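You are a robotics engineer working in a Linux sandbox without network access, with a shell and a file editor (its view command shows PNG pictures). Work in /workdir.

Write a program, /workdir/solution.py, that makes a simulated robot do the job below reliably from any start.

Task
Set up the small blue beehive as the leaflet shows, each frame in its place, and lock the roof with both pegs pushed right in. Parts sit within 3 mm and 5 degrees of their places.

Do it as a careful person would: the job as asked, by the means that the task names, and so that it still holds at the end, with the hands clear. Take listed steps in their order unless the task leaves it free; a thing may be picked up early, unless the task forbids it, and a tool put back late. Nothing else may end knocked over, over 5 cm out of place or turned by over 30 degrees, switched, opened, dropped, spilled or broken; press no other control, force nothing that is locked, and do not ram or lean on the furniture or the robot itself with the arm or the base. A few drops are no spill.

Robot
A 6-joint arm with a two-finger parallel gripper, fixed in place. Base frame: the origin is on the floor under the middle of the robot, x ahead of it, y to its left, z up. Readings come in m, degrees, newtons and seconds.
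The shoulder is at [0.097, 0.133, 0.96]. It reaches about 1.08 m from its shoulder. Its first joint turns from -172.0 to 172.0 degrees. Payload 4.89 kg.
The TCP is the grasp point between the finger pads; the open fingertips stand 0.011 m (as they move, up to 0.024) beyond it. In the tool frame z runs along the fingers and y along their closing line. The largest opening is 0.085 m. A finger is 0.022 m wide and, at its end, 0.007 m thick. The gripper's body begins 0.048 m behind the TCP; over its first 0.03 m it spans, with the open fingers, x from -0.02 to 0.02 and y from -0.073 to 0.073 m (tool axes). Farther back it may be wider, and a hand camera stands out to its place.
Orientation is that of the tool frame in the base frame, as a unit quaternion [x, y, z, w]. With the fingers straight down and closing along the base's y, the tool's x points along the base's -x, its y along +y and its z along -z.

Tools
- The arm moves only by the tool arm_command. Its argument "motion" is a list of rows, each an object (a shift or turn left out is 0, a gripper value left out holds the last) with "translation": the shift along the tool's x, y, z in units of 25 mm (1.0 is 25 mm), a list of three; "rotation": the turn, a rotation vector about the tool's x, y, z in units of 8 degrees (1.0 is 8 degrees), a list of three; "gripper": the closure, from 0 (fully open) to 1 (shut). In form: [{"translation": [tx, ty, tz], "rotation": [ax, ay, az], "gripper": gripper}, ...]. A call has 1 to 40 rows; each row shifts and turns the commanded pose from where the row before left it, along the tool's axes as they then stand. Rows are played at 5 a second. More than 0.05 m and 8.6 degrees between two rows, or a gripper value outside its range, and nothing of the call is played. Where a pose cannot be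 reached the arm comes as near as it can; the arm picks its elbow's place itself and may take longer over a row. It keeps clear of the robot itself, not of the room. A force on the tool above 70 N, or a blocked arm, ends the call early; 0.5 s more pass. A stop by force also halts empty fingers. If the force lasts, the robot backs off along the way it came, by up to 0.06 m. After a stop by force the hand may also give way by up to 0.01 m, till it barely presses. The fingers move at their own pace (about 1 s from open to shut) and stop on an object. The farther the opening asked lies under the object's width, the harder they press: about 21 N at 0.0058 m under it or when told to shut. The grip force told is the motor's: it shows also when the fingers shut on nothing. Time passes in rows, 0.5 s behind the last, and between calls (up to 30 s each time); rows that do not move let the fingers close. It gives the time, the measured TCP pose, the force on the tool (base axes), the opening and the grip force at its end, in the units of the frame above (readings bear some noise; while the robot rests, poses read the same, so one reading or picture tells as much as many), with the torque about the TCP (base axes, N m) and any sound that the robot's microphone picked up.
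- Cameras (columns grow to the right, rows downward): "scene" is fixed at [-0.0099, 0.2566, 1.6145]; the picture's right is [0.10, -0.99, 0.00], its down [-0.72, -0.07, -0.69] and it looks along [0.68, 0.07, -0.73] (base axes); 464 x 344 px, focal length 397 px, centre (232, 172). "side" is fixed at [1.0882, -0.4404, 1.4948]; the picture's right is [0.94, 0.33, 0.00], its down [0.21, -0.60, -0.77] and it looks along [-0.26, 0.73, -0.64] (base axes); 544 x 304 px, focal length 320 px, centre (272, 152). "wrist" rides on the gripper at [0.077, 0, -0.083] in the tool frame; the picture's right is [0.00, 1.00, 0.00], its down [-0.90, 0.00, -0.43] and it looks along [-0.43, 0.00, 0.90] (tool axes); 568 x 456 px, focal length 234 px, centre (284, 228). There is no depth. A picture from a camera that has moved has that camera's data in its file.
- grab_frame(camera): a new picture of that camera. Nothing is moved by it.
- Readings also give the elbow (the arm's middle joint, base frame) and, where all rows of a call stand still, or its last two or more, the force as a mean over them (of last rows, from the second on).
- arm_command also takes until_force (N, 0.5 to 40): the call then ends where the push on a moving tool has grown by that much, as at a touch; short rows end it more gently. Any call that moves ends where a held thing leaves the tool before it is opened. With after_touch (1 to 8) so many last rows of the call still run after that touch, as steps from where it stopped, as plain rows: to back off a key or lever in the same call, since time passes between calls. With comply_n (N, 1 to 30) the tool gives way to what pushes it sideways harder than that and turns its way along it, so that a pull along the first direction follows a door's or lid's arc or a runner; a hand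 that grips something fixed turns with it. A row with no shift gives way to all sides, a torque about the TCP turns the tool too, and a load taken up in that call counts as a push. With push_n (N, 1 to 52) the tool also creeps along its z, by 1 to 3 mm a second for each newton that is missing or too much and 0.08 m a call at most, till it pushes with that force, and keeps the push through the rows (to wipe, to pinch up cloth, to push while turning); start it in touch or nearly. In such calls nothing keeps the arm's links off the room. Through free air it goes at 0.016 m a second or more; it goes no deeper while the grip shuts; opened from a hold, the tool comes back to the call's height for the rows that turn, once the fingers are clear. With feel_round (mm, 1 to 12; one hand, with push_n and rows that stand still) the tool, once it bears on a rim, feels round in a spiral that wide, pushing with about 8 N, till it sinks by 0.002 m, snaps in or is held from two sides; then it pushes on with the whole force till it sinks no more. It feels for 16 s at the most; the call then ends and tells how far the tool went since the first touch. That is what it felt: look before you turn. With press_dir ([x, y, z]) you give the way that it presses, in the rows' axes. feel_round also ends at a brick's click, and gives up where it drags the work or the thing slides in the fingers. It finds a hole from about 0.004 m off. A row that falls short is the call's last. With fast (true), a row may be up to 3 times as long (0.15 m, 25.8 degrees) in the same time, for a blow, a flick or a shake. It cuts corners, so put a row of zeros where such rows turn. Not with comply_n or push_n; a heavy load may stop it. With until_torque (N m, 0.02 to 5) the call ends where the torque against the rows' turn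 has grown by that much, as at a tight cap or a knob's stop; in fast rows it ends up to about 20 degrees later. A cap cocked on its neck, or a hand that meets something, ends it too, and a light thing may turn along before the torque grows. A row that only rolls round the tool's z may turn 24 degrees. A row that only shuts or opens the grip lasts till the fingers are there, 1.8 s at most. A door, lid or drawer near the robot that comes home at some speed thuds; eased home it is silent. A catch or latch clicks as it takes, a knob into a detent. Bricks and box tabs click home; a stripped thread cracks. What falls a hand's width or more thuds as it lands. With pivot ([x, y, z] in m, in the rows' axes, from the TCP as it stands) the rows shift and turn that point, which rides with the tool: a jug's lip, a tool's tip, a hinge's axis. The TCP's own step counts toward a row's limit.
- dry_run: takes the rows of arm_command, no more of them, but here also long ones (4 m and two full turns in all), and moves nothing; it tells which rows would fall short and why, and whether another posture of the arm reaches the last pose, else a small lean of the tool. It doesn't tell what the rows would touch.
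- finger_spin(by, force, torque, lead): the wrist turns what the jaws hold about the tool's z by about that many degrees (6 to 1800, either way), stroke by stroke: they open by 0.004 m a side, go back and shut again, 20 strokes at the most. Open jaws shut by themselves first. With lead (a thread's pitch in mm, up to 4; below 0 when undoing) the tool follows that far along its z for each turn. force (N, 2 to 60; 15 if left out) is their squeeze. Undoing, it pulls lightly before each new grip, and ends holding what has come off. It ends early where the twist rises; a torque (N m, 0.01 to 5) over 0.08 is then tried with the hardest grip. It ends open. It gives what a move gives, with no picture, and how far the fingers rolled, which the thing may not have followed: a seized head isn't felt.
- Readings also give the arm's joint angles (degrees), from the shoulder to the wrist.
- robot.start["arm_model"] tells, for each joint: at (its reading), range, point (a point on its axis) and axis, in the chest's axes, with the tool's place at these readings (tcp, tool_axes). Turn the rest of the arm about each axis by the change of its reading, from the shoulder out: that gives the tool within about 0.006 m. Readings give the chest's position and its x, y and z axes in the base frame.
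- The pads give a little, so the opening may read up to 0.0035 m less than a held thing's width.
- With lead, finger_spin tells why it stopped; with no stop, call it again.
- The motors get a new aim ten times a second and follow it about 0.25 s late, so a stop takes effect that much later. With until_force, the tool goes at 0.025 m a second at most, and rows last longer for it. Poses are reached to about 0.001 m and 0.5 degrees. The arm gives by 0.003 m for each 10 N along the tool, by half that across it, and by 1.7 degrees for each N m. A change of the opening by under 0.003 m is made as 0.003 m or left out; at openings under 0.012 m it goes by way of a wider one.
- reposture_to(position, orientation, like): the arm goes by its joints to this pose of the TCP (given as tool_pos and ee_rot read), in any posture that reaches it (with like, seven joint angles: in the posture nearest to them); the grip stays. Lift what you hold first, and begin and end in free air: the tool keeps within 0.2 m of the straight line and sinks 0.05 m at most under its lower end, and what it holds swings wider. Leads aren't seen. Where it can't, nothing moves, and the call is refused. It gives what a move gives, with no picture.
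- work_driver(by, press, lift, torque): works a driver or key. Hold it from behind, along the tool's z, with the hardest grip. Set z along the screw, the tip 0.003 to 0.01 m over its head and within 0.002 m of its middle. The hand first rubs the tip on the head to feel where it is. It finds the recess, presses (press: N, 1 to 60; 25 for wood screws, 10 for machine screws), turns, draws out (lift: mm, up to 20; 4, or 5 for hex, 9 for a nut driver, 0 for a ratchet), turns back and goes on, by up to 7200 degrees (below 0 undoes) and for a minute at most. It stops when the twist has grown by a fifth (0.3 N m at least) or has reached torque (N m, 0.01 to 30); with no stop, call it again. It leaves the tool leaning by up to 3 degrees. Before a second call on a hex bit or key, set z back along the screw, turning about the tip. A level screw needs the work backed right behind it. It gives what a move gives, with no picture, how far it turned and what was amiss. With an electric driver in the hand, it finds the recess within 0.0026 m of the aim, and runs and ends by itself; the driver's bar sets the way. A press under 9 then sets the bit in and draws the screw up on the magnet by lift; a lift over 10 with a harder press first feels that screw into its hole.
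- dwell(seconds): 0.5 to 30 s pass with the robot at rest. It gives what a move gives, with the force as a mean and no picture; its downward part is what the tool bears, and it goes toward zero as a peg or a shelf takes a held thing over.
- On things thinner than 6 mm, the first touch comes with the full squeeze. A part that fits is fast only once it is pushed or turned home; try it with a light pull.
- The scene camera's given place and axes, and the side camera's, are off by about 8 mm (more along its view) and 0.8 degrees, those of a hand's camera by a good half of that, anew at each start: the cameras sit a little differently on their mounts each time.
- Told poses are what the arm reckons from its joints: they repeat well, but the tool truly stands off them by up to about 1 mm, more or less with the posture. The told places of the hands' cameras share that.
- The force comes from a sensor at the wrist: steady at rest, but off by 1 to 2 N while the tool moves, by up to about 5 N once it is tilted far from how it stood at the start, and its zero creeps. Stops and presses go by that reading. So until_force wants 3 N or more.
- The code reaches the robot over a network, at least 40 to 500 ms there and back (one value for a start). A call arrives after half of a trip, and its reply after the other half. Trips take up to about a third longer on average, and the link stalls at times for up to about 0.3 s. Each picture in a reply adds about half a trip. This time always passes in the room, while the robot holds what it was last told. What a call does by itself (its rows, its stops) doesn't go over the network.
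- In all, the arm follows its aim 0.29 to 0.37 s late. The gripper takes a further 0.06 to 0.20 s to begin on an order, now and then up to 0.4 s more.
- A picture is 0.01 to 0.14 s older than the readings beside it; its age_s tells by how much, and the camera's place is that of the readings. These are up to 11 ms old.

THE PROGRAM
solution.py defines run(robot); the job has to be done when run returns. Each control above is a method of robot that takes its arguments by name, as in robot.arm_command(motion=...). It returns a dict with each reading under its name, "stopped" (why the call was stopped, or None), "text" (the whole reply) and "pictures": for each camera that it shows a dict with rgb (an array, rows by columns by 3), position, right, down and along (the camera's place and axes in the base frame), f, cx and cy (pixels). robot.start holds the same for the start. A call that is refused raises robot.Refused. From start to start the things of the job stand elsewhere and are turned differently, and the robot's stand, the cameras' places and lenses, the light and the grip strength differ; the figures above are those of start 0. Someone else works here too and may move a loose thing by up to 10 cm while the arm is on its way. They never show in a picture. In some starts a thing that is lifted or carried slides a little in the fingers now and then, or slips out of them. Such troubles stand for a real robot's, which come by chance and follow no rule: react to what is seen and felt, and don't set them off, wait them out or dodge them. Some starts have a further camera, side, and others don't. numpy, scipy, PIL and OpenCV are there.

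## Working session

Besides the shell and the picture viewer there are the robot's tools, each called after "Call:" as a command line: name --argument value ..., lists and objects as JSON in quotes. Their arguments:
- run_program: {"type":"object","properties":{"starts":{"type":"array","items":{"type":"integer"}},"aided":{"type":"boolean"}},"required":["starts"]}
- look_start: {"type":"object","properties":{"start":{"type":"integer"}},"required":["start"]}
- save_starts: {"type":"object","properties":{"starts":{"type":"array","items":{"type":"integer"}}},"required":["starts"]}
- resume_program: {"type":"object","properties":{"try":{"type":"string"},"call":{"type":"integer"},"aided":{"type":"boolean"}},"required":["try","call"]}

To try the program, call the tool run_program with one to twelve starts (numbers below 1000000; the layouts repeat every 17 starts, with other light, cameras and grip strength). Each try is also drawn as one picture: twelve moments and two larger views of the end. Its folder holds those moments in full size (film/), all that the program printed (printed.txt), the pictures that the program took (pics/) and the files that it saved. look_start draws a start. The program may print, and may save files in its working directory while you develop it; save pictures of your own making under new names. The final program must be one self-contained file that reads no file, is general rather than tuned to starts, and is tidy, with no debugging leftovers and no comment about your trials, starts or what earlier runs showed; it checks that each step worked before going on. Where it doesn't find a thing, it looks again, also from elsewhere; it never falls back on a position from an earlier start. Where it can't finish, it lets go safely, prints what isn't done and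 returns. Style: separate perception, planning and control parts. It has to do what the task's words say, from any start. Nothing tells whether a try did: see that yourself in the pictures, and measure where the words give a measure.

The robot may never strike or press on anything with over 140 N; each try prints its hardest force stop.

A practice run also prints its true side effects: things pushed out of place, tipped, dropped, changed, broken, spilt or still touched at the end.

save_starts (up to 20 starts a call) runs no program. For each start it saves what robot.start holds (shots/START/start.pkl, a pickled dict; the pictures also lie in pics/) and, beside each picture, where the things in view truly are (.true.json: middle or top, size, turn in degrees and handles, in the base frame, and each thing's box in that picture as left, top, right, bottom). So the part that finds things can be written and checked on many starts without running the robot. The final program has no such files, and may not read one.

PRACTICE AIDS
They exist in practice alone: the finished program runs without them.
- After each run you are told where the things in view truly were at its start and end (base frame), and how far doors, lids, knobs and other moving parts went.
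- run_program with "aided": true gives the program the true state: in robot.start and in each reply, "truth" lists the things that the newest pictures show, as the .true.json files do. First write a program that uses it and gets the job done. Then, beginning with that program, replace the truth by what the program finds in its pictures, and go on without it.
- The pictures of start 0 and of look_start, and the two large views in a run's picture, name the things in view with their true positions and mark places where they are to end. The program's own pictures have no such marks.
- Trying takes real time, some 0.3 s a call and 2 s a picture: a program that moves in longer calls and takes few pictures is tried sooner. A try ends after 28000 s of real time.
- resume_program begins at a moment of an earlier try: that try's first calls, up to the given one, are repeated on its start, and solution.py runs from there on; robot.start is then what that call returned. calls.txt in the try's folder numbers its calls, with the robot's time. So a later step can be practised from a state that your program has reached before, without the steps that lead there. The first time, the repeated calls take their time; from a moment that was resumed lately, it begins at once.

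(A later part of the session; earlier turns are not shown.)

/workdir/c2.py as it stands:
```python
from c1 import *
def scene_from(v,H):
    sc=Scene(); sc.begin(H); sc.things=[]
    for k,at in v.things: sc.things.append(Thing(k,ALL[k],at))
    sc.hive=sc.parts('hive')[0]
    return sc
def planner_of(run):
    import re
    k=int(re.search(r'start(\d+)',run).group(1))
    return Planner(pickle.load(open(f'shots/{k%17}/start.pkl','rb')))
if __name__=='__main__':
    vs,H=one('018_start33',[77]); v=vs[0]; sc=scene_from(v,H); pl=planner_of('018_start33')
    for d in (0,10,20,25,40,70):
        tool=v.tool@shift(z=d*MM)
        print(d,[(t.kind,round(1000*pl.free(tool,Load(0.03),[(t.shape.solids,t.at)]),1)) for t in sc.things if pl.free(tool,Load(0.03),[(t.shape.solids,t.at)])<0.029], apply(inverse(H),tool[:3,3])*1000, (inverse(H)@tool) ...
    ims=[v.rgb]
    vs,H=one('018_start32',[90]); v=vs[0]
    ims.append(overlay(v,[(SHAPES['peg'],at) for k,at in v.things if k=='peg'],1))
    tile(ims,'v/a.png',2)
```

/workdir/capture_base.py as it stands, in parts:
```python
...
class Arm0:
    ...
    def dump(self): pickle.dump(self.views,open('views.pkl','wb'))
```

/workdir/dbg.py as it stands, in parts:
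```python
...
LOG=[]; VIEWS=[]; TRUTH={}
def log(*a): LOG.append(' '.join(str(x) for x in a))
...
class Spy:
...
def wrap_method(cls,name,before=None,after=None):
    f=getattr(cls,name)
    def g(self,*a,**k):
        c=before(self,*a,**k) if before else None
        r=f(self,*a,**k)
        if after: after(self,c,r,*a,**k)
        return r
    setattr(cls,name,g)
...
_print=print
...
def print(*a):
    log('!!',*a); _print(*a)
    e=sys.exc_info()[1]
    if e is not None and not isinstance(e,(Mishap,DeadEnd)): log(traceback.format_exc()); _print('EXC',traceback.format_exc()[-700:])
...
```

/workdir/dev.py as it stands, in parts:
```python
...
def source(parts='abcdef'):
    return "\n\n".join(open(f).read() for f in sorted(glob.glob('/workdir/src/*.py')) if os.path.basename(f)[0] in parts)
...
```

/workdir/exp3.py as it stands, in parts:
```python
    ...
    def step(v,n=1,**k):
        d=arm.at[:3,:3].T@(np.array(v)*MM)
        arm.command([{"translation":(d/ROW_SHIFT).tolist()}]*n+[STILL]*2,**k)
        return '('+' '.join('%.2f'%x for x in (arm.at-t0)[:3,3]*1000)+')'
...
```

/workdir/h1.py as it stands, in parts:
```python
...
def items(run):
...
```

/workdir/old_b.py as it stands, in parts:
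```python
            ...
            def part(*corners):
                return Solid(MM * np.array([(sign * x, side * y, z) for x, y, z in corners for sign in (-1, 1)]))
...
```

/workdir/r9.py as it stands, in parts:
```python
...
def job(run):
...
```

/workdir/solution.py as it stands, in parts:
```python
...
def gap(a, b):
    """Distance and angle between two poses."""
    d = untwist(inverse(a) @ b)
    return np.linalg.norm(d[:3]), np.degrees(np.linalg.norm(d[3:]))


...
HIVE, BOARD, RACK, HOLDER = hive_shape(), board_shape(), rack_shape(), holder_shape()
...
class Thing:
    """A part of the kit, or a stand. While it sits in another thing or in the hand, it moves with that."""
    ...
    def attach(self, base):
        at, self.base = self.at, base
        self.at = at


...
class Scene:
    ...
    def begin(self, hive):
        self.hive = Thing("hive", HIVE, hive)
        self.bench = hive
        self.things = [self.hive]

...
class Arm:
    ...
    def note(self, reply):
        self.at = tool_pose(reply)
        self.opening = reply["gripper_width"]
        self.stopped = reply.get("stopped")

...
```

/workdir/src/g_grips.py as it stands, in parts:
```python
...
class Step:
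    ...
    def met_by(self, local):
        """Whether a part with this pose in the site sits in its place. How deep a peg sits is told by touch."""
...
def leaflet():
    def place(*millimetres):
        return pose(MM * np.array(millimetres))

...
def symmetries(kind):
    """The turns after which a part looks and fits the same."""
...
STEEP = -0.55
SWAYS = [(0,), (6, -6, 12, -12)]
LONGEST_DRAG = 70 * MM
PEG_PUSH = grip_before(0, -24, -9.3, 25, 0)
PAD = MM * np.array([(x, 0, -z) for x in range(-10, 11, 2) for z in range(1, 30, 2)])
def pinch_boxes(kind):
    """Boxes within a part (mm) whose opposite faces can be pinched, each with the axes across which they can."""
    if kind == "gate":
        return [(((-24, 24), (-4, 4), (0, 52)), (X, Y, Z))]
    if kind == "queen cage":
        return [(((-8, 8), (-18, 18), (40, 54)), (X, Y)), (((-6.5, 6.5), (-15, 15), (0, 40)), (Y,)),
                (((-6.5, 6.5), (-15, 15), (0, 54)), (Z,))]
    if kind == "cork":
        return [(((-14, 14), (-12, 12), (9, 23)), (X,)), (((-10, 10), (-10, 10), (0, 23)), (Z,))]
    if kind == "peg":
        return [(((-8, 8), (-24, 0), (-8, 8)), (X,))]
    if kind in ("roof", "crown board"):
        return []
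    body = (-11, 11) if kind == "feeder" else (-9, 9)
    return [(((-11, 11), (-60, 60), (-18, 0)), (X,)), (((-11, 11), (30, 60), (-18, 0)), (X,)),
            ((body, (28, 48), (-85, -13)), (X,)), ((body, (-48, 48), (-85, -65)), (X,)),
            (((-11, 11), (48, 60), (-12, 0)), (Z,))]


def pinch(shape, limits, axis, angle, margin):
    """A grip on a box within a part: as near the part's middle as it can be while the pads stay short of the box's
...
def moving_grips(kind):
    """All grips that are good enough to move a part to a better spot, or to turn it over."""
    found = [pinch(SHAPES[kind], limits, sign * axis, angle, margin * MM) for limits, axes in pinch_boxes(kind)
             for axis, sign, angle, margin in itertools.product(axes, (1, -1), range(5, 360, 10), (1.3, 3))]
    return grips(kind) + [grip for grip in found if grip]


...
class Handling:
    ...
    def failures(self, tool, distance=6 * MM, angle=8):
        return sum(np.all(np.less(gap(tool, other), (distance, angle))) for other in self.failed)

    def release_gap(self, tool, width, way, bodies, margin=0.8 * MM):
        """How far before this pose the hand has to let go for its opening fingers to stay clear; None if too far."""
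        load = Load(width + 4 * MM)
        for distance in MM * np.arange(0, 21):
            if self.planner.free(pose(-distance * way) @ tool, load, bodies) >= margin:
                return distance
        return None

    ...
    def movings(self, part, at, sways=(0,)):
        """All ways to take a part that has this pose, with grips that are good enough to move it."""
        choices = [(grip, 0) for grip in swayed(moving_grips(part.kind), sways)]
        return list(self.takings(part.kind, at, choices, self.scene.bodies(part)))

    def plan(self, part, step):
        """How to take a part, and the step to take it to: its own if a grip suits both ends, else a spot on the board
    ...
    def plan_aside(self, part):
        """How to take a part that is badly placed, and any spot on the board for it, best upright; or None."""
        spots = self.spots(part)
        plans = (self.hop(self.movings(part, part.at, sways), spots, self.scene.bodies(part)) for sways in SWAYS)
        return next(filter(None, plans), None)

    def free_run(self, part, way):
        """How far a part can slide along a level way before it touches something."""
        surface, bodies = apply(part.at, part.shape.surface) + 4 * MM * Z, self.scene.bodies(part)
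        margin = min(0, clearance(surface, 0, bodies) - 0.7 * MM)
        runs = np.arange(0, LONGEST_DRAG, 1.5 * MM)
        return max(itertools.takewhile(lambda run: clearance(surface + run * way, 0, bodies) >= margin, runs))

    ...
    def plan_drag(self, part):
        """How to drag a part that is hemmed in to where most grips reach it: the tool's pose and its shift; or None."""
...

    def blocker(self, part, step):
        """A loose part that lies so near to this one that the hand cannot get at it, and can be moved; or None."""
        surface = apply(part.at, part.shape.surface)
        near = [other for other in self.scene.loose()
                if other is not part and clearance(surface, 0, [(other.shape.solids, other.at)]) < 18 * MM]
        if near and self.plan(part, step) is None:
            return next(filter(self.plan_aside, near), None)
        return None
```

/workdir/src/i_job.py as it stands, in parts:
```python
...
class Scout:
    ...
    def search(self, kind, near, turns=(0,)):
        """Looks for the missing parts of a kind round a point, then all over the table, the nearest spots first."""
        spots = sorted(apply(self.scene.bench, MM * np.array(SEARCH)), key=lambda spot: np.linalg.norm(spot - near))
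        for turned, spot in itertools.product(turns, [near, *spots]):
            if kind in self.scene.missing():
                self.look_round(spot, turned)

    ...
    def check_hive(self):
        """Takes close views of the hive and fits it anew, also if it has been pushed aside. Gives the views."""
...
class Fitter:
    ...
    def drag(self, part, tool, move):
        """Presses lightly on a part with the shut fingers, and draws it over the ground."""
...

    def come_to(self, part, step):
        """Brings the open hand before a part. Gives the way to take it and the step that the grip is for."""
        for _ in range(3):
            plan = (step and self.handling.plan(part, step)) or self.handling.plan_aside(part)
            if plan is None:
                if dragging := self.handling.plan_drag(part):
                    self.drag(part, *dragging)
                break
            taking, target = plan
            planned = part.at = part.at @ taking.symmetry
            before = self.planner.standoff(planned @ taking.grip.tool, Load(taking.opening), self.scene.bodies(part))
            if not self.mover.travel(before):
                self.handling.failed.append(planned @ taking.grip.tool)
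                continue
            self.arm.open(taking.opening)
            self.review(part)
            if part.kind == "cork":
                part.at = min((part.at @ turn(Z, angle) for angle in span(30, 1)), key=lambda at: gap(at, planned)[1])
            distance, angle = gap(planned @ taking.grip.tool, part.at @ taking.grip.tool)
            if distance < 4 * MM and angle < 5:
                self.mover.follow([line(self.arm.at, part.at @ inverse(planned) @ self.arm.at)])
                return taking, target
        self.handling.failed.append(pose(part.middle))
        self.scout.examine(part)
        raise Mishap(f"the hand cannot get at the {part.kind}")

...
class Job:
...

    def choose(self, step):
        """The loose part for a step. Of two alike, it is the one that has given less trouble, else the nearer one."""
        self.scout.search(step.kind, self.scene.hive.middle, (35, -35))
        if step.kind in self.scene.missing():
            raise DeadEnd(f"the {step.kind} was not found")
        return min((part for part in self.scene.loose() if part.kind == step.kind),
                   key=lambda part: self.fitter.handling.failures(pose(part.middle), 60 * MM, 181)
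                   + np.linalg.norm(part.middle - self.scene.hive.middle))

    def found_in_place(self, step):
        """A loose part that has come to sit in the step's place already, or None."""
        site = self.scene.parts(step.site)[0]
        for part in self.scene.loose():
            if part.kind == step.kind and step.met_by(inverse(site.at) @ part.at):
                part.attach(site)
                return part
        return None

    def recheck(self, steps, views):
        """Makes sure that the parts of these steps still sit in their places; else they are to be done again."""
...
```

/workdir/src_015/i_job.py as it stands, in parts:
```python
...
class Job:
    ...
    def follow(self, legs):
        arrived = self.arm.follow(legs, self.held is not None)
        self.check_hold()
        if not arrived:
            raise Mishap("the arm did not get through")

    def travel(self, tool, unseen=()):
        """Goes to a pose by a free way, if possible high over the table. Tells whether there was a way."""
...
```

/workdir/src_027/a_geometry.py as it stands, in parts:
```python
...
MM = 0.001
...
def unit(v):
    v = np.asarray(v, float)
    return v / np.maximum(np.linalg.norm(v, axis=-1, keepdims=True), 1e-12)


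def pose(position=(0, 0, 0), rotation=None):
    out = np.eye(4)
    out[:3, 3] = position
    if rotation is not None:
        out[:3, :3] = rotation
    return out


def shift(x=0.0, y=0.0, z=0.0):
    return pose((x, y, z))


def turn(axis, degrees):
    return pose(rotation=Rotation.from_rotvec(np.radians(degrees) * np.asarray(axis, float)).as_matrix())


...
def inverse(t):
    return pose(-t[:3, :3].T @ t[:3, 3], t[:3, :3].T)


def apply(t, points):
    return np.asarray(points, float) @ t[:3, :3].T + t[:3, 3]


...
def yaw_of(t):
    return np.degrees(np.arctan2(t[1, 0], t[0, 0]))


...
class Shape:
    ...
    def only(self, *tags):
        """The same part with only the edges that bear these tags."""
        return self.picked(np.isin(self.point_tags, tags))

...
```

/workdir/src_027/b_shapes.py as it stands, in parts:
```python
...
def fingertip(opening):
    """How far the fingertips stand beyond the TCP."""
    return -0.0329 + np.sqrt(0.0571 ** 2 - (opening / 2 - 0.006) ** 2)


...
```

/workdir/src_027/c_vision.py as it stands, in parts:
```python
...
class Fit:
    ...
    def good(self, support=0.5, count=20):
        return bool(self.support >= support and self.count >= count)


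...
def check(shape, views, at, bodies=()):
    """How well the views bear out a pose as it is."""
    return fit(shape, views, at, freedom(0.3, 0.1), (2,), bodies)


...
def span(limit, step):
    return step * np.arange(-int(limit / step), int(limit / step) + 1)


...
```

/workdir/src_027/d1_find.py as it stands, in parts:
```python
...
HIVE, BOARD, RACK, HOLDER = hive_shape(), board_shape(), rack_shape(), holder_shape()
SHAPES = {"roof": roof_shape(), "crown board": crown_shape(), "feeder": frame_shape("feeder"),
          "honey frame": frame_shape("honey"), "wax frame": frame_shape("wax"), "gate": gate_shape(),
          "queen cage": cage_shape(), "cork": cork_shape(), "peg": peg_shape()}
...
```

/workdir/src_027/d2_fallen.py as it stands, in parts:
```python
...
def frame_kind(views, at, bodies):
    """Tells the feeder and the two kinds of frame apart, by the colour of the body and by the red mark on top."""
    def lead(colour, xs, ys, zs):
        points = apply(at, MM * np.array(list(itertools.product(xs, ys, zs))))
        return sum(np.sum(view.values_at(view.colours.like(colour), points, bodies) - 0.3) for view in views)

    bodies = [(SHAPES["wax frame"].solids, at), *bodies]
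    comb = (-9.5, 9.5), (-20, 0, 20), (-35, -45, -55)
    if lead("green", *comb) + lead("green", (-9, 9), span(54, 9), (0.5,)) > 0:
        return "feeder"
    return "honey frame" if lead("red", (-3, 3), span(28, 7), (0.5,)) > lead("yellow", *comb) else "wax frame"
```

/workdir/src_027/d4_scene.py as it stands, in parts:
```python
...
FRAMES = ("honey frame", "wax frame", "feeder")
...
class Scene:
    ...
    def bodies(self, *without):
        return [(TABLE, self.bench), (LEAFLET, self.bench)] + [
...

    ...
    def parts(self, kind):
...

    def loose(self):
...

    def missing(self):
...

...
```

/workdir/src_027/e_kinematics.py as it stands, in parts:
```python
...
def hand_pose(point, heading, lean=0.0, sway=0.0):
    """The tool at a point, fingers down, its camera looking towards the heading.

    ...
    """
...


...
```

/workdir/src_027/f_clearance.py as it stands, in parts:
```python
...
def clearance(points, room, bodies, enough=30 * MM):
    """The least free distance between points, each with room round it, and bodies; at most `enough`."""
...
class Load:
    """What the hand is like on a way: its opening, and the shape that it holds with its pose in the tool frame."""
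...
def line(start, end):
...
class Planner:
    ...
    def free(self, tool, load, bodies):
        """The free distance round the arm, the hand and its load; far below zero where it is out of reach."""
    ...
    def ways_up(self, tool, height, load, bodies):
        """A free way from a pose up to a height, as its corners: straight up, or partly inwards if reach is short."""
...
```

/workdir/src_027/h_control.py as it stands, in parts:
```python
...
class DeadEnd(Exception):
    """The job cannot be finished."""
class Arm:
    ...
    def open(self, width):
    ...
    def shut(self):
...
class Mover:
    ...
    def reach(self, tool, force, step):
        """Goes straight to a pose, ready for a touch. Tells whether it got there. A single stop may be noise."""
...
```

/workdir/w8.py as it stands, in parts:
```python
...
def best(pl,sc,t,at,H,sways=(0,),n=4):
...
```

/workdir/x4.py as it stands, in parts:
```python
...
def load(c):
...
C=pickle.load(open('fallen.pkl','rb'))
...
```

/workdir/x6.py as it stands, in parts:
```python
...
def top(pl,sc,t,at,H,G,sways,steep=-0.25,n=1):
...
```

```bash
cd /workdir && cat > x7.py <<'E'
from x6 import *
def gr(kind,limits,axis,margins):
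    out=[]
    for sign,angle,m in itertools.product((1,-1),range(5,360,10),margins):
        g=pinch(SHAPES[kind],limits,sign*axis,angle,m*MM)
        if g: g.tag=(sign,angle,m); out.append(g)
    return out
for n in map(int,sys.argv[1:]):
    sc,t,h,H=load(C[n]); print(n,C[n][0],(apply(inverse(H),t.middle)*1000).round())
    for limits,axis in ((((-11,11),(48,60),(-12,0)),Z),(((-11,11),(53,60),(-12,0)),Z),(((0,11),(48,60),(-12,0)),Z),(((-11,0),(48,60),(-12,0)),Z),(((-11,11),(38,48),(-85,-65)),X),(((-11,11),(28,48),(-85,-75)),X)):
        G=gr(t.kind,limits,axis,(1.3,3,5)); print(limits,len(G))
        for dx in (0,20,38):
            at=pose(H[:3,0]*dx*MM)@t.at
            print('  ',dx,top(h.planner,sc,t,at,H,G,(0,),STEEP),top(h.planner,sc,t,at,H,G,(6,-6,12,-12),STEEP),flush=True)
    print('hive runs',[round(1000*max(itertools.takewhile(lambda r: clearance(apply(sc.hive.at,HIVE.surface)+4*MM*Z+r*w,0,sc.bodies(sc.hive,t,*[o for o in sc.things if o.base is sc.hive]))>=2*MM,np.arange(0,0.07,0.003)),default=-1)) for w in (H[:3,0],H[:3,1],-H[:3,1])])
E
(python x7.py 6 > x4_0.txt & python x7.py 59 > x4_1.txt; wait); cat x4_0.txt x4_1.txt | cut -c1-230
```

```text
6 019_start47 [-169.   25.   41.]
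((-11, 11), (48, 60), (-12, 0)) 60
   0 ["-3.3 (1, 285, 5) sway 0 dir [-0.02  0.37 -0.93] [('rack', -3.3)]"] ["-3.2 (1, 335, 3) sway -6 dir [-0.25 -0.45 -0.86] [('rack', -3.2)]"]
   20 ["-3.0 (1, 285, 5) sway 0 dir [-0.02  0.37 -0.93] [('rack', -3.0)]"] ["-3.3 (1, 335, 3) sway -6 dir [-0.25 -0.45 -0.86] [('rack', -3.3)]"]
   38 ["-2.8 (1, 295, 5) sway 0 dir [-0.05  0.2  -0.98] [('rack', -2.8)]"] ["-0.6 (1, 295, 5) sway -12 dir [-0.25  0.23 -0.94] [('hive', 0.3), ('rack', -0.6)]"]
((-11, 11), (53, 60), (-12, 0)) 36
   0 ["-5.1 (1, 295, 1.3) sway 0 dir [-0.05  0.2  -0.98] [('rack', -5.1)]"] ["-4.2 (-1, 85, 1.3) sway -6 dir [ 0.11  0.5  -0.86] [('rack', -4.2)]"]
   20 ["-5.1 (1, 295, 1.3) sway 0 dir [-0.05  0.2  -0.98] [('rack', -5.1)]"] ["-3.2 (1, 275, 1.3) sway -12 dir [-0.2   0.54 -0.82] [('rack', -3.2)]"]
   38 ["-5.0 (1, 295, 1.3) sway 0 dir [-0.05  0.2  -0.98] [('rack', -5.0)]"] ["-2.8 (1, 295, 1.3) sway -12 dir [-0.25  0.23 -0.94] [('rack', -2.8)]"]
((0, 11), (48, 60), (-12, 0)) 12
   0 ["-0.5 (1, 275, 3) sway 0 dir [ 0.01  0.52 -0.85] [('rack', -0.5)]"] ["0.4 (1, 275, 3) sway -6 dir [-0.09  0.54 -0.84] [('rack', 0.4)]"]
   20 ["2.8 (1, 275, 3) sway 0 dir [ 0.01  0.52 -0.85] [('rack', 2.8)]"] ["1.8 (1, 275, 3) sway -6 dir [-0.09  0.54 -0.84] [('rack', 1.8)]"]
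   38 ["2.8 (1, 275, 3) sway 0 dir [ 0.01  0.52 -0.85] [('rack', 2.8)]"] ["4.2 (1, 275, 3) sway -6 dir [-0.09  0.54 -0.84] [('rack', 4.2)]"]
((-11, 0), (48, 60), (-12, 0)) 12
   0 ["-5.8 (1, 275, 3) sway 0 dir [ 0.01  0.52 -0.85] [('rack', -5.8)]"] ["-5.4 (1, 275, 3) sway -6 dir [-0.09  0.54 -0.84] [('rack', -5.4)]"]
   20 ["-5.9 (1, 275, 3) sway 0 dir [ 0.01  0.52 -0.85] [('rack', -5.9)]"] ["-3.9 (1, 275, 3) sway -12 dir [-0.2   0.54 -0.82] [('rack', -3.9)]"]
   38 ["-5.9 (1, 275, 3) sway 0 dir [ 0.01  0.52 -0.85] [('rack', -5.9)]"] ["-3.8 (1, 275, 3) sway -12 dir [-0.2   0.54 -0.82] [('hive', -3.3), ('rack', -3.8)]"]
((-11, 11), (38, 48), (-85, -65)) 64
   0 [] []
   20 [] []
   38 [] []
((-11, 11), (28, 48), (-85, -75)) 64
   0 [] ['-21.0 (1, 265, 1.3) sway 12 dir [-0.24 -0.63 -0.73] []']
   20 [] ['-21.0 (1, 265, 1.3) sway 12 dir [-0.24 -0.63 -0.73] []']
   38 [] []
hive runs [69, 69, 69]
59 031_start3 [-186.   35.   43.]
((-11, 11), (48, 60), (-12, 0)) 60
   0 ["-2.3 (1, 295, 5) sway 0 dir [-0.11  0.2  -0.97] [('rack', -2.3)]"] ["-2.1 (1, 295, 5) sway 6 dir [-0.    0.22 -0.98] [('rack', -2.1)]"]
   20 ["-2.2 (1, 295, 5) sway 0 dir [-0.11  0.2  -0.97] [('rack', -2.2)]"] ["-1.6 (-1, 55, 5) sway -6 dir [ 0.02  0.05 -1.  ] [('rack', -1.6)]"]
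   38 ["-2.2 (1, 295, 5) sway 0 dir [-0.11  0.2  -0.97] [('rack', -2.2)]"] ["-1.5 (-1, 65, 5) sway -6 dir [-0.    0.22 -0.98] [('rack', -1.5)]"]
((-11, 11), (53, 60), (-12, 0)) 36
   0 ["-4.2 (-1, 85, 3) sway 0 dir [-0.14  0.52 -0.84] [('rack', -4.2)]"] ["-3.4 (-1, 85, 1.3) sway -6 dir [-0.03  0.53 -0.84] [('rack', -3.4)]"]
   20 ["-4.2 (-1, 85, 3) sway 0 dir [-0.14  0.52 -0.84] [('rack', -4.2)]"] ["-3.4 (-1, 85, 1.3) sway -6 dir [-0.03  0.53 -0.84] [('rack', -3.4)]"]
   38 ["-4.2 (-1, 85, 3) sway 0 dir [-0.14  0.52 -0.84] [('rack', -4.2)]"] ["-3.3 (-1, 85, 1.3) sway -6 dir [-0.03  0.53 -0.84] [('rack', -3.3)]"]
((0, 11), (48, 60), (-12, 0)) 12
   0 ["0.4 (1, 275, 3) sway 0 dir [-0.14  0.52 -0.84] [('rack', 0.4)]"] ["0.9 (1, 275, 3) sway 6 dir [-0.03  0.53 -0.84] [('rack', 0.9)]"]
   20 ["2.8 (1, 275, 3) sway 0 dir [-0.14  0.52 -0.84] [('rack', 2.8)]"] ["1.9 (-1, 85, 3) sway 6 dir [-0.24  0.51 -0.83] [('rack', 1.9)]"]
   38 ["3.3 (-1, 85, 3) sway 0 dir [-0.14  0.52 -0.84] [('rack', 3.3)]"] ["1.9 (-1, 85, 3) sway 6 dir [-0.24  0.51 -0.83] [('rack', 1.9)]"]
((-11, 0), (48, 60), (-12, 0)) 12
   0 ["-4.9 (1, 275, 3) sway 0 dir [-0.14  0.52 -0.84] [('rack', -4.9)]"] ["-4.4 (1, 275, 3) sway 6 dir [-0.03  0.53 -0.84] [('rack', -4.4)]"]
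   20 ["-4.9 (1, 275, 3) sway 0 dir [-0.14  0.52 -0.84] [('rack', -4.9)]"] ["-4.4 (1, 275, 3) sway 6 dir [-0.03  0.53 -0.84] [('rack', -4.4)]"]
   38 ["-4.9 (1, 275, 3) sway 0 dir [-0.14  0.52 -0.84] [('rack', -4.9)]"] ["-4.4 (1, 275, 3) sway 6 dir [-0.03  0.53 -0.84] [('rack', -4.4)]"]
((-11, 11), (38, 48), (-85, -65)) 64
   0 ['-77.7 (-1, 75, 1.3) sway 0 dir [ 0.31 -0.73 -0.61] []'] ['-36.8 (-1, 75, 1.3) sway -12 dir [ 0.28 -0.59 -0.76] []']
   20 ['-77.7 (1, 285, 1.3) sway 0 dir [ 0.31 -0.73 -0.61] []'] ['-36.8 (-1, 75, 1.3) sway -12 dir [ 0.28 -0.59 -0.76] []']
   38 ['-77.7 (-1, 75, 1.3) sway 0 dir [ 0.31 -0.73 -0.61] []'] ['-36.8 (1, 285, 1.3) sway 12 dir [ 0.28 -0.59 -0.76] []']
((-11, 11), (28, 48), (-85, -75)) 64
   0 ['-39.4 (1, 105, 1.3) sway 0 dir [-0.2  -0.8  -0.57] []'] ["-11.7 (1, 105, 1.3) sway -12 dir [-0.22 -0.66 -0.72] [('hive', -11.7)]"]
   20 ['-39.4 (1, 105, 1.3) sway 0 dir [-0.2  -0.8  -0.57] []'] ["-13.6 (1, 105, 1.3) sway -12 dir [-0.22 -0.66 -0.72] [('hive', -13.6)]"]
   38 ['-39.4 (1, 105, 1.3) sway 0 dir [-0.2  -0.8  -0.57] []'] ["-13.6 (1, 105, 1.3) sway -12 dir [-0.22 -0.66 -0.72] [('hive', -13.6), ('honey frame', -12.8)]"]
hive runs [69, 69, 27]
```

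```bash
cd /workdir && python - <<'E'
import re
p='src/g_grips.py'; s=open(p).read()
s=s.replace("""            (((-11, 11), (48, 60), (-12, 0)), (Z,))]
""","""            *(((xs, (48, 60), (-12, 0)), (Z,)) for xs in ((-11, 11), (-11, 0), (0, 11)))]
""")
open(p,'w').write(s)
p='src/d2_fallen.py'; s=open(p).read()
s=s.replace('''    return "honey frame" if lead("red", (-3, 3), span(28, 7), (0.5,)) > lead("yellow", *comb) else "wax frame"
''','''    marked = (check(SHAPES["honey frame"].only("mark"), views, at, bodies).good(0.6, 40)
              or lead("red", (-3, 3), span(28, 7), (0.5,)) > lead("yellow", *comb))
    return "honey frame" if marked else "wax frame"
''')
open(p,'w').write(s)
E
cat > x8.py <<'E'
from x4 import *
from w8 import best
for n in map(int,sys.argv[1:]):
    sc,t,h,H=load(C[n]); t0=time.time(); print(n,C[n][0],t.kind,(apply(inverse(H),t.middle)*1000).round(),'hive',H[:2,3].round(2))
    print('  now',[len(h.movings(t,t.at,s)) for s in SWAYS])
    sc.hive.at=sc.hive.at@shift(0.035)
    print('  shoved',[len(h.movings(t,t.at,s)) for s in SWAYS])
    r=h.plan_drag(t); print('  drag',r and (H[:3,:3].T@r[1]*1000).round(),'%.0fs'%(time.time()-t0),flush=True)
    if r:
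        t.at=pose(r[1])@t.at; print('  dragged',[len(h.movings(t,t.at,s)) for s in SWAYS]); best(h.planner,sc,t,t.at,H,n=2); best(h.planner,sc,t,t.at,H,SWAYS[1],n=2)
        r=h.plan(t,leaflet()[3]) or h.plan_aside(t); print('  plan',r and r[1].place[2,:3].round(1))
E
(python x8.py 6 9 55 > x4_0.txt & python x8.py 32 59 > x4_1.txt; wait); cat x4_0.txt x4_1.txt | cut -c1-200
```

```text
6 019_start47 feeder [-169.   25.   41.] hive [0.6  0.41]
  now [0, 0]
  shoved [0, 4]
  drag [40.  0.  0.] 33s
  dragged [1, 11]
   2.8 w12 [-154.   77.   84.] [ 0.01  0.52 -0.85] []
   -3.9 w12 [-155.   73.   78.] [-0.14 -0.46 -0.87] [('rack', -3.9)]
   5.6 w14 [-155.   77.   84.] [-0.2   0.54 -0.82] []
   5.1 w24 [-155.   24.   38.] [-0.4  -0.58 -0.7 ] []
  plan [ 0.   1.  -0.2]
9 019_start48 wax frame [-184.   33.   11.] hive [0.67 0.48]
  now [0, 0]
  shoved [0, 0]
  drag [16. -9.  0.] 26s
  dragged [6, 6]
   3.3 w12 [-131.  -36.   10.] [ 0.01  0.58 -0.82] []
   3.3 w12 [-131.  -36.   10.] [ 0.01  0.58 -0.82] []
   2.8 w13 [-131.  -35.   11.] [-0.1   0.71 -0.7 ] []
   2.8 w13 [-131.  -35.   11.] [-0.1   0.71 -0.7 ] []
  plan [ 0.   1.  -0.2]
55 031_start11 wax frame [-163.   27.    9.] hive [0.64 0.52]
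  now [0, 0]
  shoved [0, 0]
  drag [32.  0.  0.] 24s
  dragged [0, 1]
   -0.5 w12 [-95.  89.  16.] [ 0.02 -0.05 -1.  ] [('hive', -0.5)]
   -9.5 w12 [-95. -33.   6.] [ 0.02  0.6  -0.8 ] [('hive', -9.5), ('board', -0.2)]
   3.5 w13 [-94.  89.  16.] [ 0.13 -0.05 -0.99] []
   -4.3 w14 [-93.  89.  16.] [ 0.23 -0.05 -0.97] [('rack', -4.3)]
  plan [-1.  0.  0.]
32 021_start58 feeder [-171.   29.   11.] hive [0.57 0.45]
  now [0, 0]
  shoved [1, 3]
  drag [ 0. -6.  0.] 32s
  dragged [2, 5]
   1.8 w12 [-135.  -37.   10.] [ 0.    0.56 -0.83] [('rack', 1.8)]
   1.8 w12 [-135.  -36.   11.] [ 0.01  0.7  -0.72] [('rack', 1.8)]
   2.0 w14 [-137.  -36.   11.] [-0.2   0.68 -0.7 ] []
   1.5 w13 [-136.  -37.   10.] [-0.1   0.56 -0.82] [('rack', 1.5)]
  plan [ 0.   1.  -0.2]
59 031_start3 feeder [-186.   35.   43.] hive [0.57 0.3 ]
  now [0, 2]
  shoved [0, 2]
  drag [62.  0. -0.] 62s
  dragged [3, 20]
   7.0 w12 [-164.   77.   86.] [-0.14  0.52 -0.84] []
   6.7 w12 [-164.   77.   86.] [-0.14  0.52 -0.84] []
   6.7 w13 [-164.   77.   86.] [-0.24  0.51 -0.83] []
   6.2 w13 [-164.   77.   86.] [-0.24  0.51 -0.83] []
  plan [ 0.   1.  -0.2]
```

```bash
cd /workdir && cat > x9.py <<'E'
from x4 import *
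from w8 import best
sc,t,h,H=load(C[55]); sc.hive.at=sc.hive.at@shift(0.035)
print([(o.kind,(apply(inverse(H),o.middle)*1000).round()) for o in sc.things])
for d in ((0,0),(-5,-3),(10,-3),(20,-3)):
    at=pose(H[:3,:2]@d*MM)@t.at; print(d); best(h.planner,sc,t,at,H,n=3); best(h.planner,sc,t,at,H,SWAYS[1],n=3)
E
python x9.py | cut -c1-400
```

```text
[('hive', array([ 35., -17.,  58.])), ('board', array([  0., -55.,  -7.])), ('roof', array([292.,  73.,  60.])), ('crown board', array([-285., -118.,   14.])), ('feeder', array([-275.,   30.,   55.])), ('gate', array([ 298., -140.,   26.])), ('queen cage', array([ 470., -177.,   -5.])), ('cork', array([ 323., -208.,   11.])), ('peg', array([170., -48.,   8.])), ('peg', array([  80., -181.,    7.])
(0, 0)
   -0.1 w12 [-127.  -32.    7.] [ 0.02  0.73 -0.68] [('board', -0.1), ('crown board', 0.1)]
   -0.2 w12 [-127.  -33.    6.] [ 0.02  0.6  -0.8 ] [('board', -0.2)]
   -0.2 w12 [-127.  -34.    4.] [ 0.02  0.46 -0.89] [('hive', 0.8), ('board', -0.2), ('rack', 0.2)]
   -0.5 w13 [-128.  -32.    7.] [-0.08  0.73 -0.68] [('board', -0.5)]
   -1.4 w13 [-128.  -33.    6.] [-0.08  0.6  -0.79] [('hive', -1.4), ('board', -0.8)]
   -1.5 w13 [-126.  -33.    6.] [ 0.13  0.6  -0.79] [('board', -1.5)]
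(-5, -3)
   -0.2 w12 [-132.  -36.    6.] [ 0.02  0.6  -0.8 ] [('board', -0.2)]
   -0.2 w12 [-132.  -37.    4.] [ 0.02  0.46 -0.89] [('board', -0.2), ('rack', 0.6)]
   -4.2 w12 [-132.  -38.    2.] [ 0.03  0.3  -0.96] [('board', -0.3), ('rack', -4.2)]
   -0.5 w13 [-133.  -35.    7.] [-0.08  0.73 -0.68] [('board', -0.5)]
   -0.8 w13 [-133.  -36.    6.] [-0.08  0.6  -0.79] [('board', -0.8)]
   -1.5 w13 [-131.  -36.    6.] [ 0.13  0.6  -0.79] [('board', -1.5)]
(10, -3)
   -0.1 w12 [-117.  -35.    7.] [ 0.02  0.73 -0.68] [('board', -0.1)]
   -0.2 w12 [-117.  -36.    6.] [ 0.02  0.6  -0.8 ] [('hive', 1.8), ('board', -0.2)]
   -4.9 w12 [-116.   86.   16.] [ 0.02 -0.05 -1.  ] [('rack', -4.9)]
   -0.5 w13 [-118.  -35.    7.] [-0.08  0.73 -0.68] [('hive', 0.7), ('board', -0.5)]
   -1.2 w13 [-116.  -35.    7.] [ 0.13  0.73 -0.67] [('board', -1.2), ('crown board', -0.5)]
   -1.5 w13 [-116.  -36.    6.] [ 0.13  0.6  -0.79] [('board', -1.5)]
(20, -3)
   -0.5 w12 [-106.   86.   16.] [ 0.02 -0.05 -1.  ] [('hive', -0.5), ('rack', 2.0)]
   -2.8 w12 [-107.  -35.    7.] [ 0.02  0.73 -0.68] [('hive', -2.8), ('board', -0.1)]
   -4.5 w12 [-107.  -36.    6.] [ 0.02  0.6  -0.8 ] [('hive', -4.5), ('board', -0.2)]
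   -1.2 w13 [-106.  -35.    7.] [ 0.13  0.73 -0.67] [('hive', 2.0), ('board', -1.2)]
   -1.5 w13 [-106.  -36.    6.] [ 0.13  0.6  -0.79] [('hive', 0.6), ('board', -1.5)]
   -2.8 w14 [-106.  -36.    6.] [ 0.23  0.59 -0.77] [('hive', 1.3), ('board', -2.8)]
```

```bash
cd /workdir && cat > x9.py <<'E'
from x4 import *
from w8 import best
for n,d in ((55,(0,0)),(9,(16,-9))):
    sc,t,h,H=load(C[n]); sc.hive.at=sc.hive.at@shift(0.035)
    at=pose(H[:3,:2]@d*MM)@t.at; B=sc.parts('board')[0].at
    print((apply(inverse(B)@at,t.shape.corners)[:,2]*1000).round(1), (inverse(H)@B).round(3)); best(h.planner,sc,t,at,H,n=8)
E
python x9.py | cut -c1-400
```

```text
[ 1.9  2.2 -2.6 -2.4 23.9 24.2 19.3 19.6  1.8  3.5 -1.8 -0.2 19.8 21.4 16.1 17.8] [[ 1.   -0.   -0.    0.  ]
 [ 0.    1.   -0.   -0.06]
 [ 0.    0.    1.   -0.  ]
 [ 0.    0.    0.    1.  ]]
   -0.1 w12 [-127.  -32.    7.] [ 0.02  0.73 -0.68] [('board', -0.1), ('crown board', 0.1)]
   -0.2 w12 [-127.  -33.    6.] [ 0.02  0.6  -0.8 ] [('board', -0.2)]
   -0.2 w12 [-127.  -34.    4.] [ 0.02  0.46 -0.89] [('hive', 0.8), ('board', -0.2), ('rack', 0.2)]
   -6.0 w12 [-127.  -35.    2.] [ 0.03  0.3  -0.96] [('hive', -1.4), ('board', -0.3), ('rack', -6.0)]
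   -8.2 w12 [-127.  -35.   11.] [ 0.02  0.13 -0.99] [('hive', 0.4), ('rack', -8.2)]
   -9.1 w12 [-126.   89.    5.] [ 0.02 -0.05 -1.  ] [('rack', -9.1)]
   -9.1 w12 [-126.   89.    5.] [ 0.02 -0.05 -1.  ] [('rack', -9.1)]
   -9.3 w12 [-127.  -35.    0.] [ 0.02  0.13 -0.99] [('hive', -1.9), ('board', -0.2), ('rack', -9.3)]
[22.5 22.8 22.9 23.2  0.5  0.8  0.9  1.2 19.  20.5 19.3 20.9  1.   2.6  1.3  2.9] [[ 1.   -0.   -0.    0.  ]
 [ 0.    1.   -0.   -0.06]
 [ 0.    0.    1.   -0.  ]
 [ 0.    0.    0.    1.  ]]
   3.3 w12 [-130.  -36.   10.] [ 0.01  0.58 -0.82] []
   3.3 w12 [-130.  -36.   10.] [ 0.01  0.58 -0.82] []
   3.3 w12 [-130.  -35.   11.] [ 0.01  0.71 -0.7 ] []
   3.3 w12 [-130.  -35.   11.] [ 0.01  0.71 -0.7 ] []
   1.6 w12 [-130.  -37.    8.] [ 0.02  0.43 -0.9 ] [('rack', 1.6)]
   1.6 w12 [-130.  -37.    8.] [ 0.02  0.43 -0.9 ] [('rack', 1.6)]
   -5.0 w12 [-130.  -38.    6.] [ 0.02  0.26 -0.96] [('hive', 1.7), ('rack', -5.0)]
   -5.0 w12 [-130.  -38.    6.] [ 0.02  0.26 -0.96] [('hive', 1.9), ('rack', -5.0)]
```

```bash
cd /workdir && python - <<'E'
p='src/g_grips.py'; s=open(p).read()
s=s.replace("range(5, 360, 10), (1.3, 3))]","range(5, 360, 10), (1.3, 3, 5))]")
s=s.replace("LONGEST_DRAG = 70 * MM\n","LONGEST_DRAG, LONGEST_SHOVE = 70 * MM, 35 * MM\n")
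a=s.index("    def free_run(self, part, way):"); b=s.index("    def blocker(self, part, step):")
s=s[:a]+'''    def free_run(self, thing, way, bodies):
        """How far a thing can slide along a level way before it touches one of the bodies."""
        surface = apply(thing.at, thing.shape.surface) + 4 * MM * Z
        margin = min(0, clearance(surface, 0, bodies) - 0.7 * MM)
        runs = np.arange(0, LONGEST_DRAG, 1.5 * MM)
        return max(itertools.takewhile(lambda run: clearance(surface + run * way, 0, bodies) >= margin, runs))

    def can_stroke(self, tool, move, bodies):
        """Whether the shut hand can come down to a pose, shift by this much and go up again."""
        load, poses = Load(0), line(tool, pose(move) @ tool).poses(5 * MM, 1)
        return (all(self.planner.free(at, load, bodies) > 2 * MM for at in poses)
                and all(self.planner.ways_up(at, at[2, 3] + 0.1, load, bodies) for at in (poses[0], poses[-1])))

    def pressing(self, part, spots, move):
        """How to drag a part by this much, pressing on it over one of the spots: the tool's pose and its shift."""
        load, own = Load(0), [(part.shape.solids, part.at)]
        for lean, spot, heading in itertools.product((0, 15, 30), spots, range(0, 360, 45)):
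            tool = hand_pose(spot, yaw_of(self.scene.bench) + heading, lean) @ shift(z=-fingertip(0))
            while clearance(apply(tool, load.points), load.room, own) < 0:
                tool = shift(z=1 * MM) @ tool
            if self.can_stroke(tool, move, self.scene.bodies(part)):
                return tool, move
        return None

    def plan_nudge(self, part, step):
        """How to drag the worse end of a frame that has caught on the edge of its slot into the slot; or None."""
        ends = MM * np.array([(0, -42, 0), (0, 42, 0)])
        spots = apply(part.at, ends)
        offs = min((apply(self.scene.site(step) @ step.place @ symmetry, ends) - spots
                    for symmetry in symmetries(part.kind)), key=np.linalg.norm)
        if part.kind not in FRAMES or np.abs(offs).max() > 15 * MM:
            return None
        worse = np.linalg.norm(offs, axis=1).argmax()
        move = offs[worse] * (1, 1, 0)
        return self.pressing(part, [spots[worse] - 2 * MM * Z], move + 3 * MM * unit(move))

    def plan_drag(self, part):
        """How to drag a part that is hemmed in to where most grips reach it; or None."""
        ways = [(self.scene.bench @ turn(Z, angle))[:3, 0] for angle in range(0, 360, 30)]
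        runs = [(self.free_run(part, way, self.scene.bodies(part)), way) for way in ways]
        moves = [share * run * way for run, way in runs for share in (1, 0.6, 0.3) if share * run > 4 * MM]
        counts = [sum(len(self.movings(part, pose(move) @ part.at, sways)) / len(sways) ** 2 for sways in SWAYS)
                  for move in moves]
        for count, move in sorted(zip(counts, moves), key=lambda pair: -pair[0]):
            spots = [part.middle + share * part.shape.radius * unit(move) for share in (0, 0.3, -0.3)]
            if count and (dragging := self.pressing(part, spots, move)):
                return dragging
        return None

    def plan_shove(self, part):
        """How to push the hive by a handle, away from a part beside it: the tool's pose and its shift; or None."""
        hive = self.scene.hive
        aside, ahead, _ = apply(inverse(hive.at), part.middle)
        way = -np.sign(aside) * hive.at[:3, 0]
        others = self.scene.bodies(hive, *(thing for thing in self.scene.things if thing.base is not None))
        run = min(self.free_run(hive, way, others) - 3 * MM, LONGEST_SHOVE - (hive.at - self.scene.bench)[:3, 3] @ way)
        if not (0.1 < abs(aside) < 0.22 and abs(ahead) < 0.12 and run > 15 * MM):
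            return None
        for heading, lean in itertools.product((0, 180, 90), (0, 15, -15)):
            tool = hive.at @ hand_pose(MM * np.array((np.sign(aside) * 135, -5, 57)), heading, lean)
            tool = tool @ shift(z=-fingertip(0))
            if self.can_stroke(tool, run * way, others) and self.can_stroke(tool, 0 * way, self.scene.bodies()):
                return tool, run * way
        return None

    def in_the_way(self, part, step):
        """Whether a loose part lies where the step's part has to pass."""
        site, surface = self.scene.site(step), SHAPES[step.kind].surface
        return any(clearance(apply(site @ at, surface), 0, [(part.shape.solids, part.at)]) < 5 * MM
                   for at in (step.place, *step.stops))

'''+s[b:]
s=s.replace('''    def release_gap(self''','''    def troubles(self, part):
        """How often the hand has failed at a part, or near it."""
        return self.failures(pose(part.middle), 60 * MM, 181)

    def release_gap(self''')
open(p,'w').write(s)

p='src/i_job.py'; s=open(p).read()
s=s.replace('''    def come_to(self, part, step):''','''    def shove(self, tool, move):
        """Pushes the hive aside with the shut fingers, and looks where it has come to stand."""
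        self.arm.shut()
        if self.mover.travel(tool):
            self.mover.reach(pose(move) @ tool, 20, 2 * MM)
            self.scene.hive.at = pose((self.arm.at - tool)[:3, 3] * (1, 1, 0)) @ self.scene.hive.at
            self.mover.follow([line(self.arm.at, tool)])
            self.scout.check_hive()

    def make_room(self, part, step):
        """Shifts a part that no grip reaches, or as a last resort the hive that hems it in."""
        dragging, shoving = step and self.handling.plan_nudge(part, step), self.handling.plan_shove(part)
        if not dragging and not (shoving and self.handling.troubles(part)):
            dragging = self.handling.plan_drag(part)
        if dragging:
            self.drag(part, *dragging)
        elif shoving:
            self.shove(*shoving)

    def come_to(self, part, step):''')
s=s.replace('''                if dragging := self.handling.plan_drag(part):
                    self.drag(part, *dragging)
                break''','''                self.make_room(part, step)
                break''')
a=s.index("    def choose(self, step):"); b=s.index("    def found_in_place(self, step):")
s=s[:a]+'''    def choose(self, step):
        """The loose part for a step. Of two alike, it is one that lies in the other's way, else the one that has given
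        less trouble, else the nearer one."""
        self.scout.search(step.kind, self.scene.hive.middle, (35, -35))
        if step.kind in self.scene.missing():
            raise DeadEnd(f"the {step.kind} was not found")
        handling = self.fitter.handling
        return min((part for part in self.scene.loose() if part.kind == step.kind),
                   key=lambda part: (not handling.in_the_way(part, step), handling.troubles(part),
                                     np.linalg.norm(part.middle - self.scene.hive.middle)))

'''+s[b:]
open(p,'w').write(s)
E
cat src/e_kinematics.py | sed -n 1,30p; cat > x10.py <<'E'
from x4 import *
for n in map(int,sys.argv[1:]):
    sc,t,h,H=load(C[n]); t0=time.time(); print(n,C[n][0],t.kind,(apply(inverse(H),t.middle)*1000).round(),'hive',H[:2,3].round(2))
    sh=lambda r: r and ((apply(inverse(H)@r[0],(0,0,fingertip(0)))*1000).round(),(inverse(H)@r[0])[:3,0].round(1),(H[:3,:3].T@r[1]*1000).round(1))
    print('  nudge',sh(h.plan_nudge(t,leaflet()[1])),'way',h.in_the_way(t,leaflet()[1]))
    r=h.plan_shove(t); print('  shove',sh(r))
    print('  now',[len(h.movings(t,t.at,s)) for s in SWAYS])
    if r:
        sc.hive.at=pose(r[1])@sc.hive.at@shift(-0.005)
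        print('  shoved',[len(h.movings(t,t.at,s)) for s in SWAYS],flush=True)
E
(python x10.py 6 9 55 75 > x4_0.txt & python x10.py 32 59 76 8 21 > x4_1.txt; wait); cat x4_0.txt x4_1.txt | cut -c1-200
```

```text
# ======================================================================================
# Planning: reach
# ======================================================================================

DOWN = np.diag([-1.0, 1.0, -1.0, 1.0])


def hand_pose(point, heading, lean=0.0, sway=0.0):
    """The tool at a point, fingers down, its camera looking towards the heading.

    A positive lean swings the fingers towards the heading, which lowers the camera; sway tips them sideways.
    """
    return pose(point) @ turn(Z, heading) @ turn(Y, -lean) @ turn(X, sway) @ DOWN


class Kinematics:
    """The arm's measures, and its joint angles for a tool pose (elbow up, wrist not flipped)."""

    def __init__(self, start):
        model = start["arm_model"]
        chest = pose(start["chest position"], np.array(start["chest axes"]).T)
        foot, _, _, elbow, wrist, hub, _ = apply(chest, model["point"])
        tcp = apply(chest, model["tcp"])
        side = chest[:3, :3] @ model["axis"][1]
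        fingers = chest[:3, :3] @ model["axis"][6]

        def in_plane(v):
            return np.linalg.norm(v - (v @ side) * side)

        self.foot = foot
6 019_start47 feeder [-169.   25.   41.] hive [0.6  0.41]
  nudge None way False
  shove (array([-135.,   -5.,   57.]), array([-1., -0.,  0.]), array([34.7,  0. , -0. ]))
  now [0, 0]
  shoved [0, 0]
9 019_start48 wax frame [-184.   33.   11.] hive [0.67 0.48]
  nudge None way False
  shove (array([-135.,   -5.,   57.]), array([-1.,  0.,  0.]), array([34.8, -0. , -0. ]))
  now [0, 0]
  shoved [0, 0]
55 031_start11 wax frame [-163.   27.    9.] hive [0.64 0.52]
  nudge None way False
  shove (array([-135.,   -5.,   57.]), array([-1., -0.,  0.]), array([35.,  0., -0.]))
  now [0, 0]
  shoved [1, 0]
75 031_start9 honey frame [-71.   0.  76.] hive [0.71 0.45]
  nudge (array([-74.,  42., 119.]), array([-1.,  0.,  0.]), array([ 4.5, -0.4, -0. ])) way True
  shove None
  now [0, 0]
32 021_start58 feeder [-171.   29.   11.] hive [0.57 0.45]
  nudge None way False
  shove (array([-135.,   -5.,   57.]), array([-1., -0., -0.]), array([35.1,  0. ,  0. ]))
  now [0, 0]
  shoved [2, 0]
59 031_start3 feeder [-186.   35.   43.] hive [0.57 0.3 ]
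  nudge None way False
  shove (array([-135.,   -5.,   57.]), array([-1., -0., -0.]), array([34.9,  0. ,  0. ]))
  now [0, 2]
  shoved [0, 2]
76 031_start9 honey frame [-70.  -2.  72.] hive [0.71 0.45]
  nudge (array([-69., -41., 118.]), array([-1.,  0.,  0.]), array([-5.6, -1.3,  0. ])) way True
  shove None
  now [0, 0]
8 019_start48 wax frame [-131.   45.   42.] hive [0.67 0.48]
  nudge None way False
  shove None
  now [5, 135]
21 020_start60 honey frame [-140.   -1.   42.] hive [0.71 0.45]
  nudge None way False
  shove None
  now [5, 11]
```

```bash
cd /workdir && python - <<'E'
p='src/g_grips.py'; s=open(p).read()
a=s.index("        for heading, lean in itertools.product((0, 180, 90), (0, 15, -15)):"); b=s.index("    def in_the_way(self, part, step):")
s=s[:a]+'''        for heading, lean in itertools.product((0, 180), (0, 15, -15)):
            tips = hive.at @ hand_pose(MM * np.array((np.sign(aside) * 129, -5, 57)), heading, lean)
            tool, move = pose(-RUN_UP * way) @ tips @ shift(z=-fingertip(0)), (RUN_UP + run) * way
            if self.can_stroke(tool, move, others) and self.can_stroke(tool, 0 * way, self.scene.bodies()):
                return tool, move
        return None

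'''+s[b:]
s=s.replace("LONGEST_DRAG, LONGEST_SHOVE = 70 * MM, 35 * MM\n","LONGEST_DRAG, LONGEST_SHOVE, RUN_UP = 70 * MM, 35 * MM, 6 * MM\n")
open(p,'w').write(s)
p='src/i_job.py'; s=open(p).read()
s=s.replace('''            self.scene.hive.at = pose((self.arm.at - tool)[:3, 3] * (1, 1, 0)) @ self.scene.hive.at
''','''            pushed = max(0, gap(tool, self.arm.at)[0] - RUN_UP)
            self.scene.hive.at = pose(pushed * unit(move)) @ self.scene.hive.at
''')
open(p,'w').write(s)
E
ls shots | tr '\n' ' '; cat > mk2.py <<'E'
"""dev: one solution.py that resumes several earlier tries; python mk2.py 55 75 ..."""
from x4 import *
from dev import source
def plain(o):
    if isinstance(o,dict): return {k:plain(v) for k,v in o.items()}
    if isinstance(o,(list,tuple,np.ndarray)): return [plain(v) for v in o]
    return o.item() if isinstance(o,np.generic) else o
ALLD=[]
for n in map(int,sys.argv[1:]):
    run,k=C[n][:2]; sc,t,h,H=load(C[n]); D=pickle.load(open(f'runs/{run}/views.pkl','rb')); r=D['views'][k-1]
    st=pickle.load(open(f"shots/{run.split('start')[1]}/start.pkl",'rb'))
    st={k:v for k,v in st.items() if k not in('pictures','text')}|{'pictures':{'wrist':{k:v for k,v in st['pictures']['wrist'].items() if k!='rgb'}}}
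    ALLD.append(plain(dict(start=st,tool=r['tool'][:3,3],bench=H,mount=D['mount'],things=[(o.kind,o.at,o.base is not None) for o in sc.things])))
    print(n,run,'call',r['call'],[(o.kind,(apply(inverse(H),o.middle)*1000).round().tolist()) for o in sc.things if o.kind in FRAMES])
s=source('abcdefghi')+open('dbg.py').read()+f'\nALLD={ALLD!r}\n'+'''
def run(robot):
    global JOB
    DATA=min(ALLD,key=lambda d:np.linalg.norm(np.array(d['tool'])-robot.start['tool_pos']))
    spy=Spy(robot); spy.start=DATA['start']; JOB=job=Job(spy); arm=job.mover.arm
    arm.note(robot.start); arm.aim=arm.at; arm.mount=np.array(DATA['mount']); sc=job.scene; sc.begin(np.array(DATA['bench'])); sc.things=[]
    ALL=dict(SHAPES,hive=HIVE,board=BOARD,rack=RACK,holder=HOLDER)
    sc.things=[Thing(k,ALL[k],np.array(at)) for k,at,b in DATA['things']]; sc.hive=sc.parts('hive')[0]
    job.steps=job.steps[1:6]; job.lock=lambda: (job.recheck(job.steps,job.scout.check_hive()),setattr(job,'locked',True))
    for t,(k,at,b) in zip(sc.things,DATA['things']):
        if b:
            t.attach(sc.hive)
            for st in job.steps:
                if st.kind==k and st.met_by(t.local): st.part=t
    try: job.run()
    except Exception: _print(traceback.format_exc()[-1200:])
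    open('log.txt','w').write('\\n'.join(LOG)+'\\n')
    pickle.dump(dict(views=VIEWS,hive=JOB.scene.bench,mount=JOB.mover.arm.mount),open('views.pkl','wb'))
'''
compile(s,'solution.py','exec'); open('solution.py','w').write(s)
E
cat >> dbg.py <<'E'
wrap_method(Handling,'plan_nudge',after=lambda self,c,r,part,step: log('   plan_nudge',r and (self.scene.bench[:3,:3].T@r[1]*1000).round(1)))
wrap_method(Handling,'plan_shove',after=lambda self,c,r,part: log('   plan_shove',r and (self.scene.bench[:3,:3].T@r[1]*1000).round(1)))
E
```

```text
0 1 10 11 12 121 123 13 14 15 16 2 3 4 5 6 7 8 9 
```

Call:
save_starts --starts '[47,48,58]'

```text
shots/47: start.pkl, pics/000_scene.true.json, pics/000_wrist.true.json, pics/000_side.true.json
shots/48: start.pkl, pics/000_scene.true.json, pics/000_wrist.true.json, pics/000_side.true.json
shots/58: start.pkl, pics/000_scene.true.json, pics/000_wrist.true.json, pics/000_side.true.json
```

```bash
cd /workdir && python mk2.py 55 75 59 9 32 6; sed -n 1,3p runs/031_start11/calls.txt
```

```text
55 031_start11 call 212 [('feeder', [-275.0, 30.0, 55.0]), ('honey frame', [-72.0, -1.0, 67.0]), ('honey frame', [36.0, -0.0, 68.0]), ('wax frame', [-36.0, -1.0, 67.0]), ('wax frame', [-163.0, 27.0, 9.0])]
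75 031_start9 call 60 [('feeder', [-275.0, 30.0, 55.0]), ('honey frame', [-321.0, 31.0, 55.0]), ('wax frame', [-183.0, 30.0, 54.0]), ('wax frame', [-367.0, 30.0, 55.0]), ('honey frame', [-71.0, 0.0, 76.0])]
59 031_start3 call 205 [('wax frame', [0.0, -1.0, 67.0]), ('honey frame', [-73.0, 0.0, 67.0]), ('honey frame', [36.0, -1.0, 67.0]), ('wax frame', [-36.0, -1.0, 67.0]), ('feeder', [-186.0, 35.0, 43.0])]
9 019_start48 call 318 [('feeder', [-275.0, 30.0, 55.0]), ('honey frame', [-71.0, 0.0, 67.0]), ('honey frame', [36.0, 0.0, 67.0]), ('wax frame', [-36.0, -1.0, 68.0]), ('wax frame', [-184.0, 33.0, 11.0])]
32 021_start58 call 265 [('honey frame', [36.0, -0.0, 67.0]), ('wax frame', [-36.0, -1.0, 67.0]), ('wax frame', [-0.0, -0.0, 68.0]), ('honey frame', [-72.0, -0.0, 68.0]), ('feeder', [-171.0, 29.0, 11.0])]
6 019_start47 call 157 [('honey frame', [-71.0, -1.0, 68.0]), ('honey frame', [37.0, -0.0, 67.0]), ('wax frame', [-35.0, -1.0, 67.0]), ('wax frame', [1.0, -1.0, 67.0]), ('feeder', [-169.0, 25.0, 41.0])]
1 7.4 s arm_command
2 7.6 s grab_frame
3 11.8 s arm_command
```

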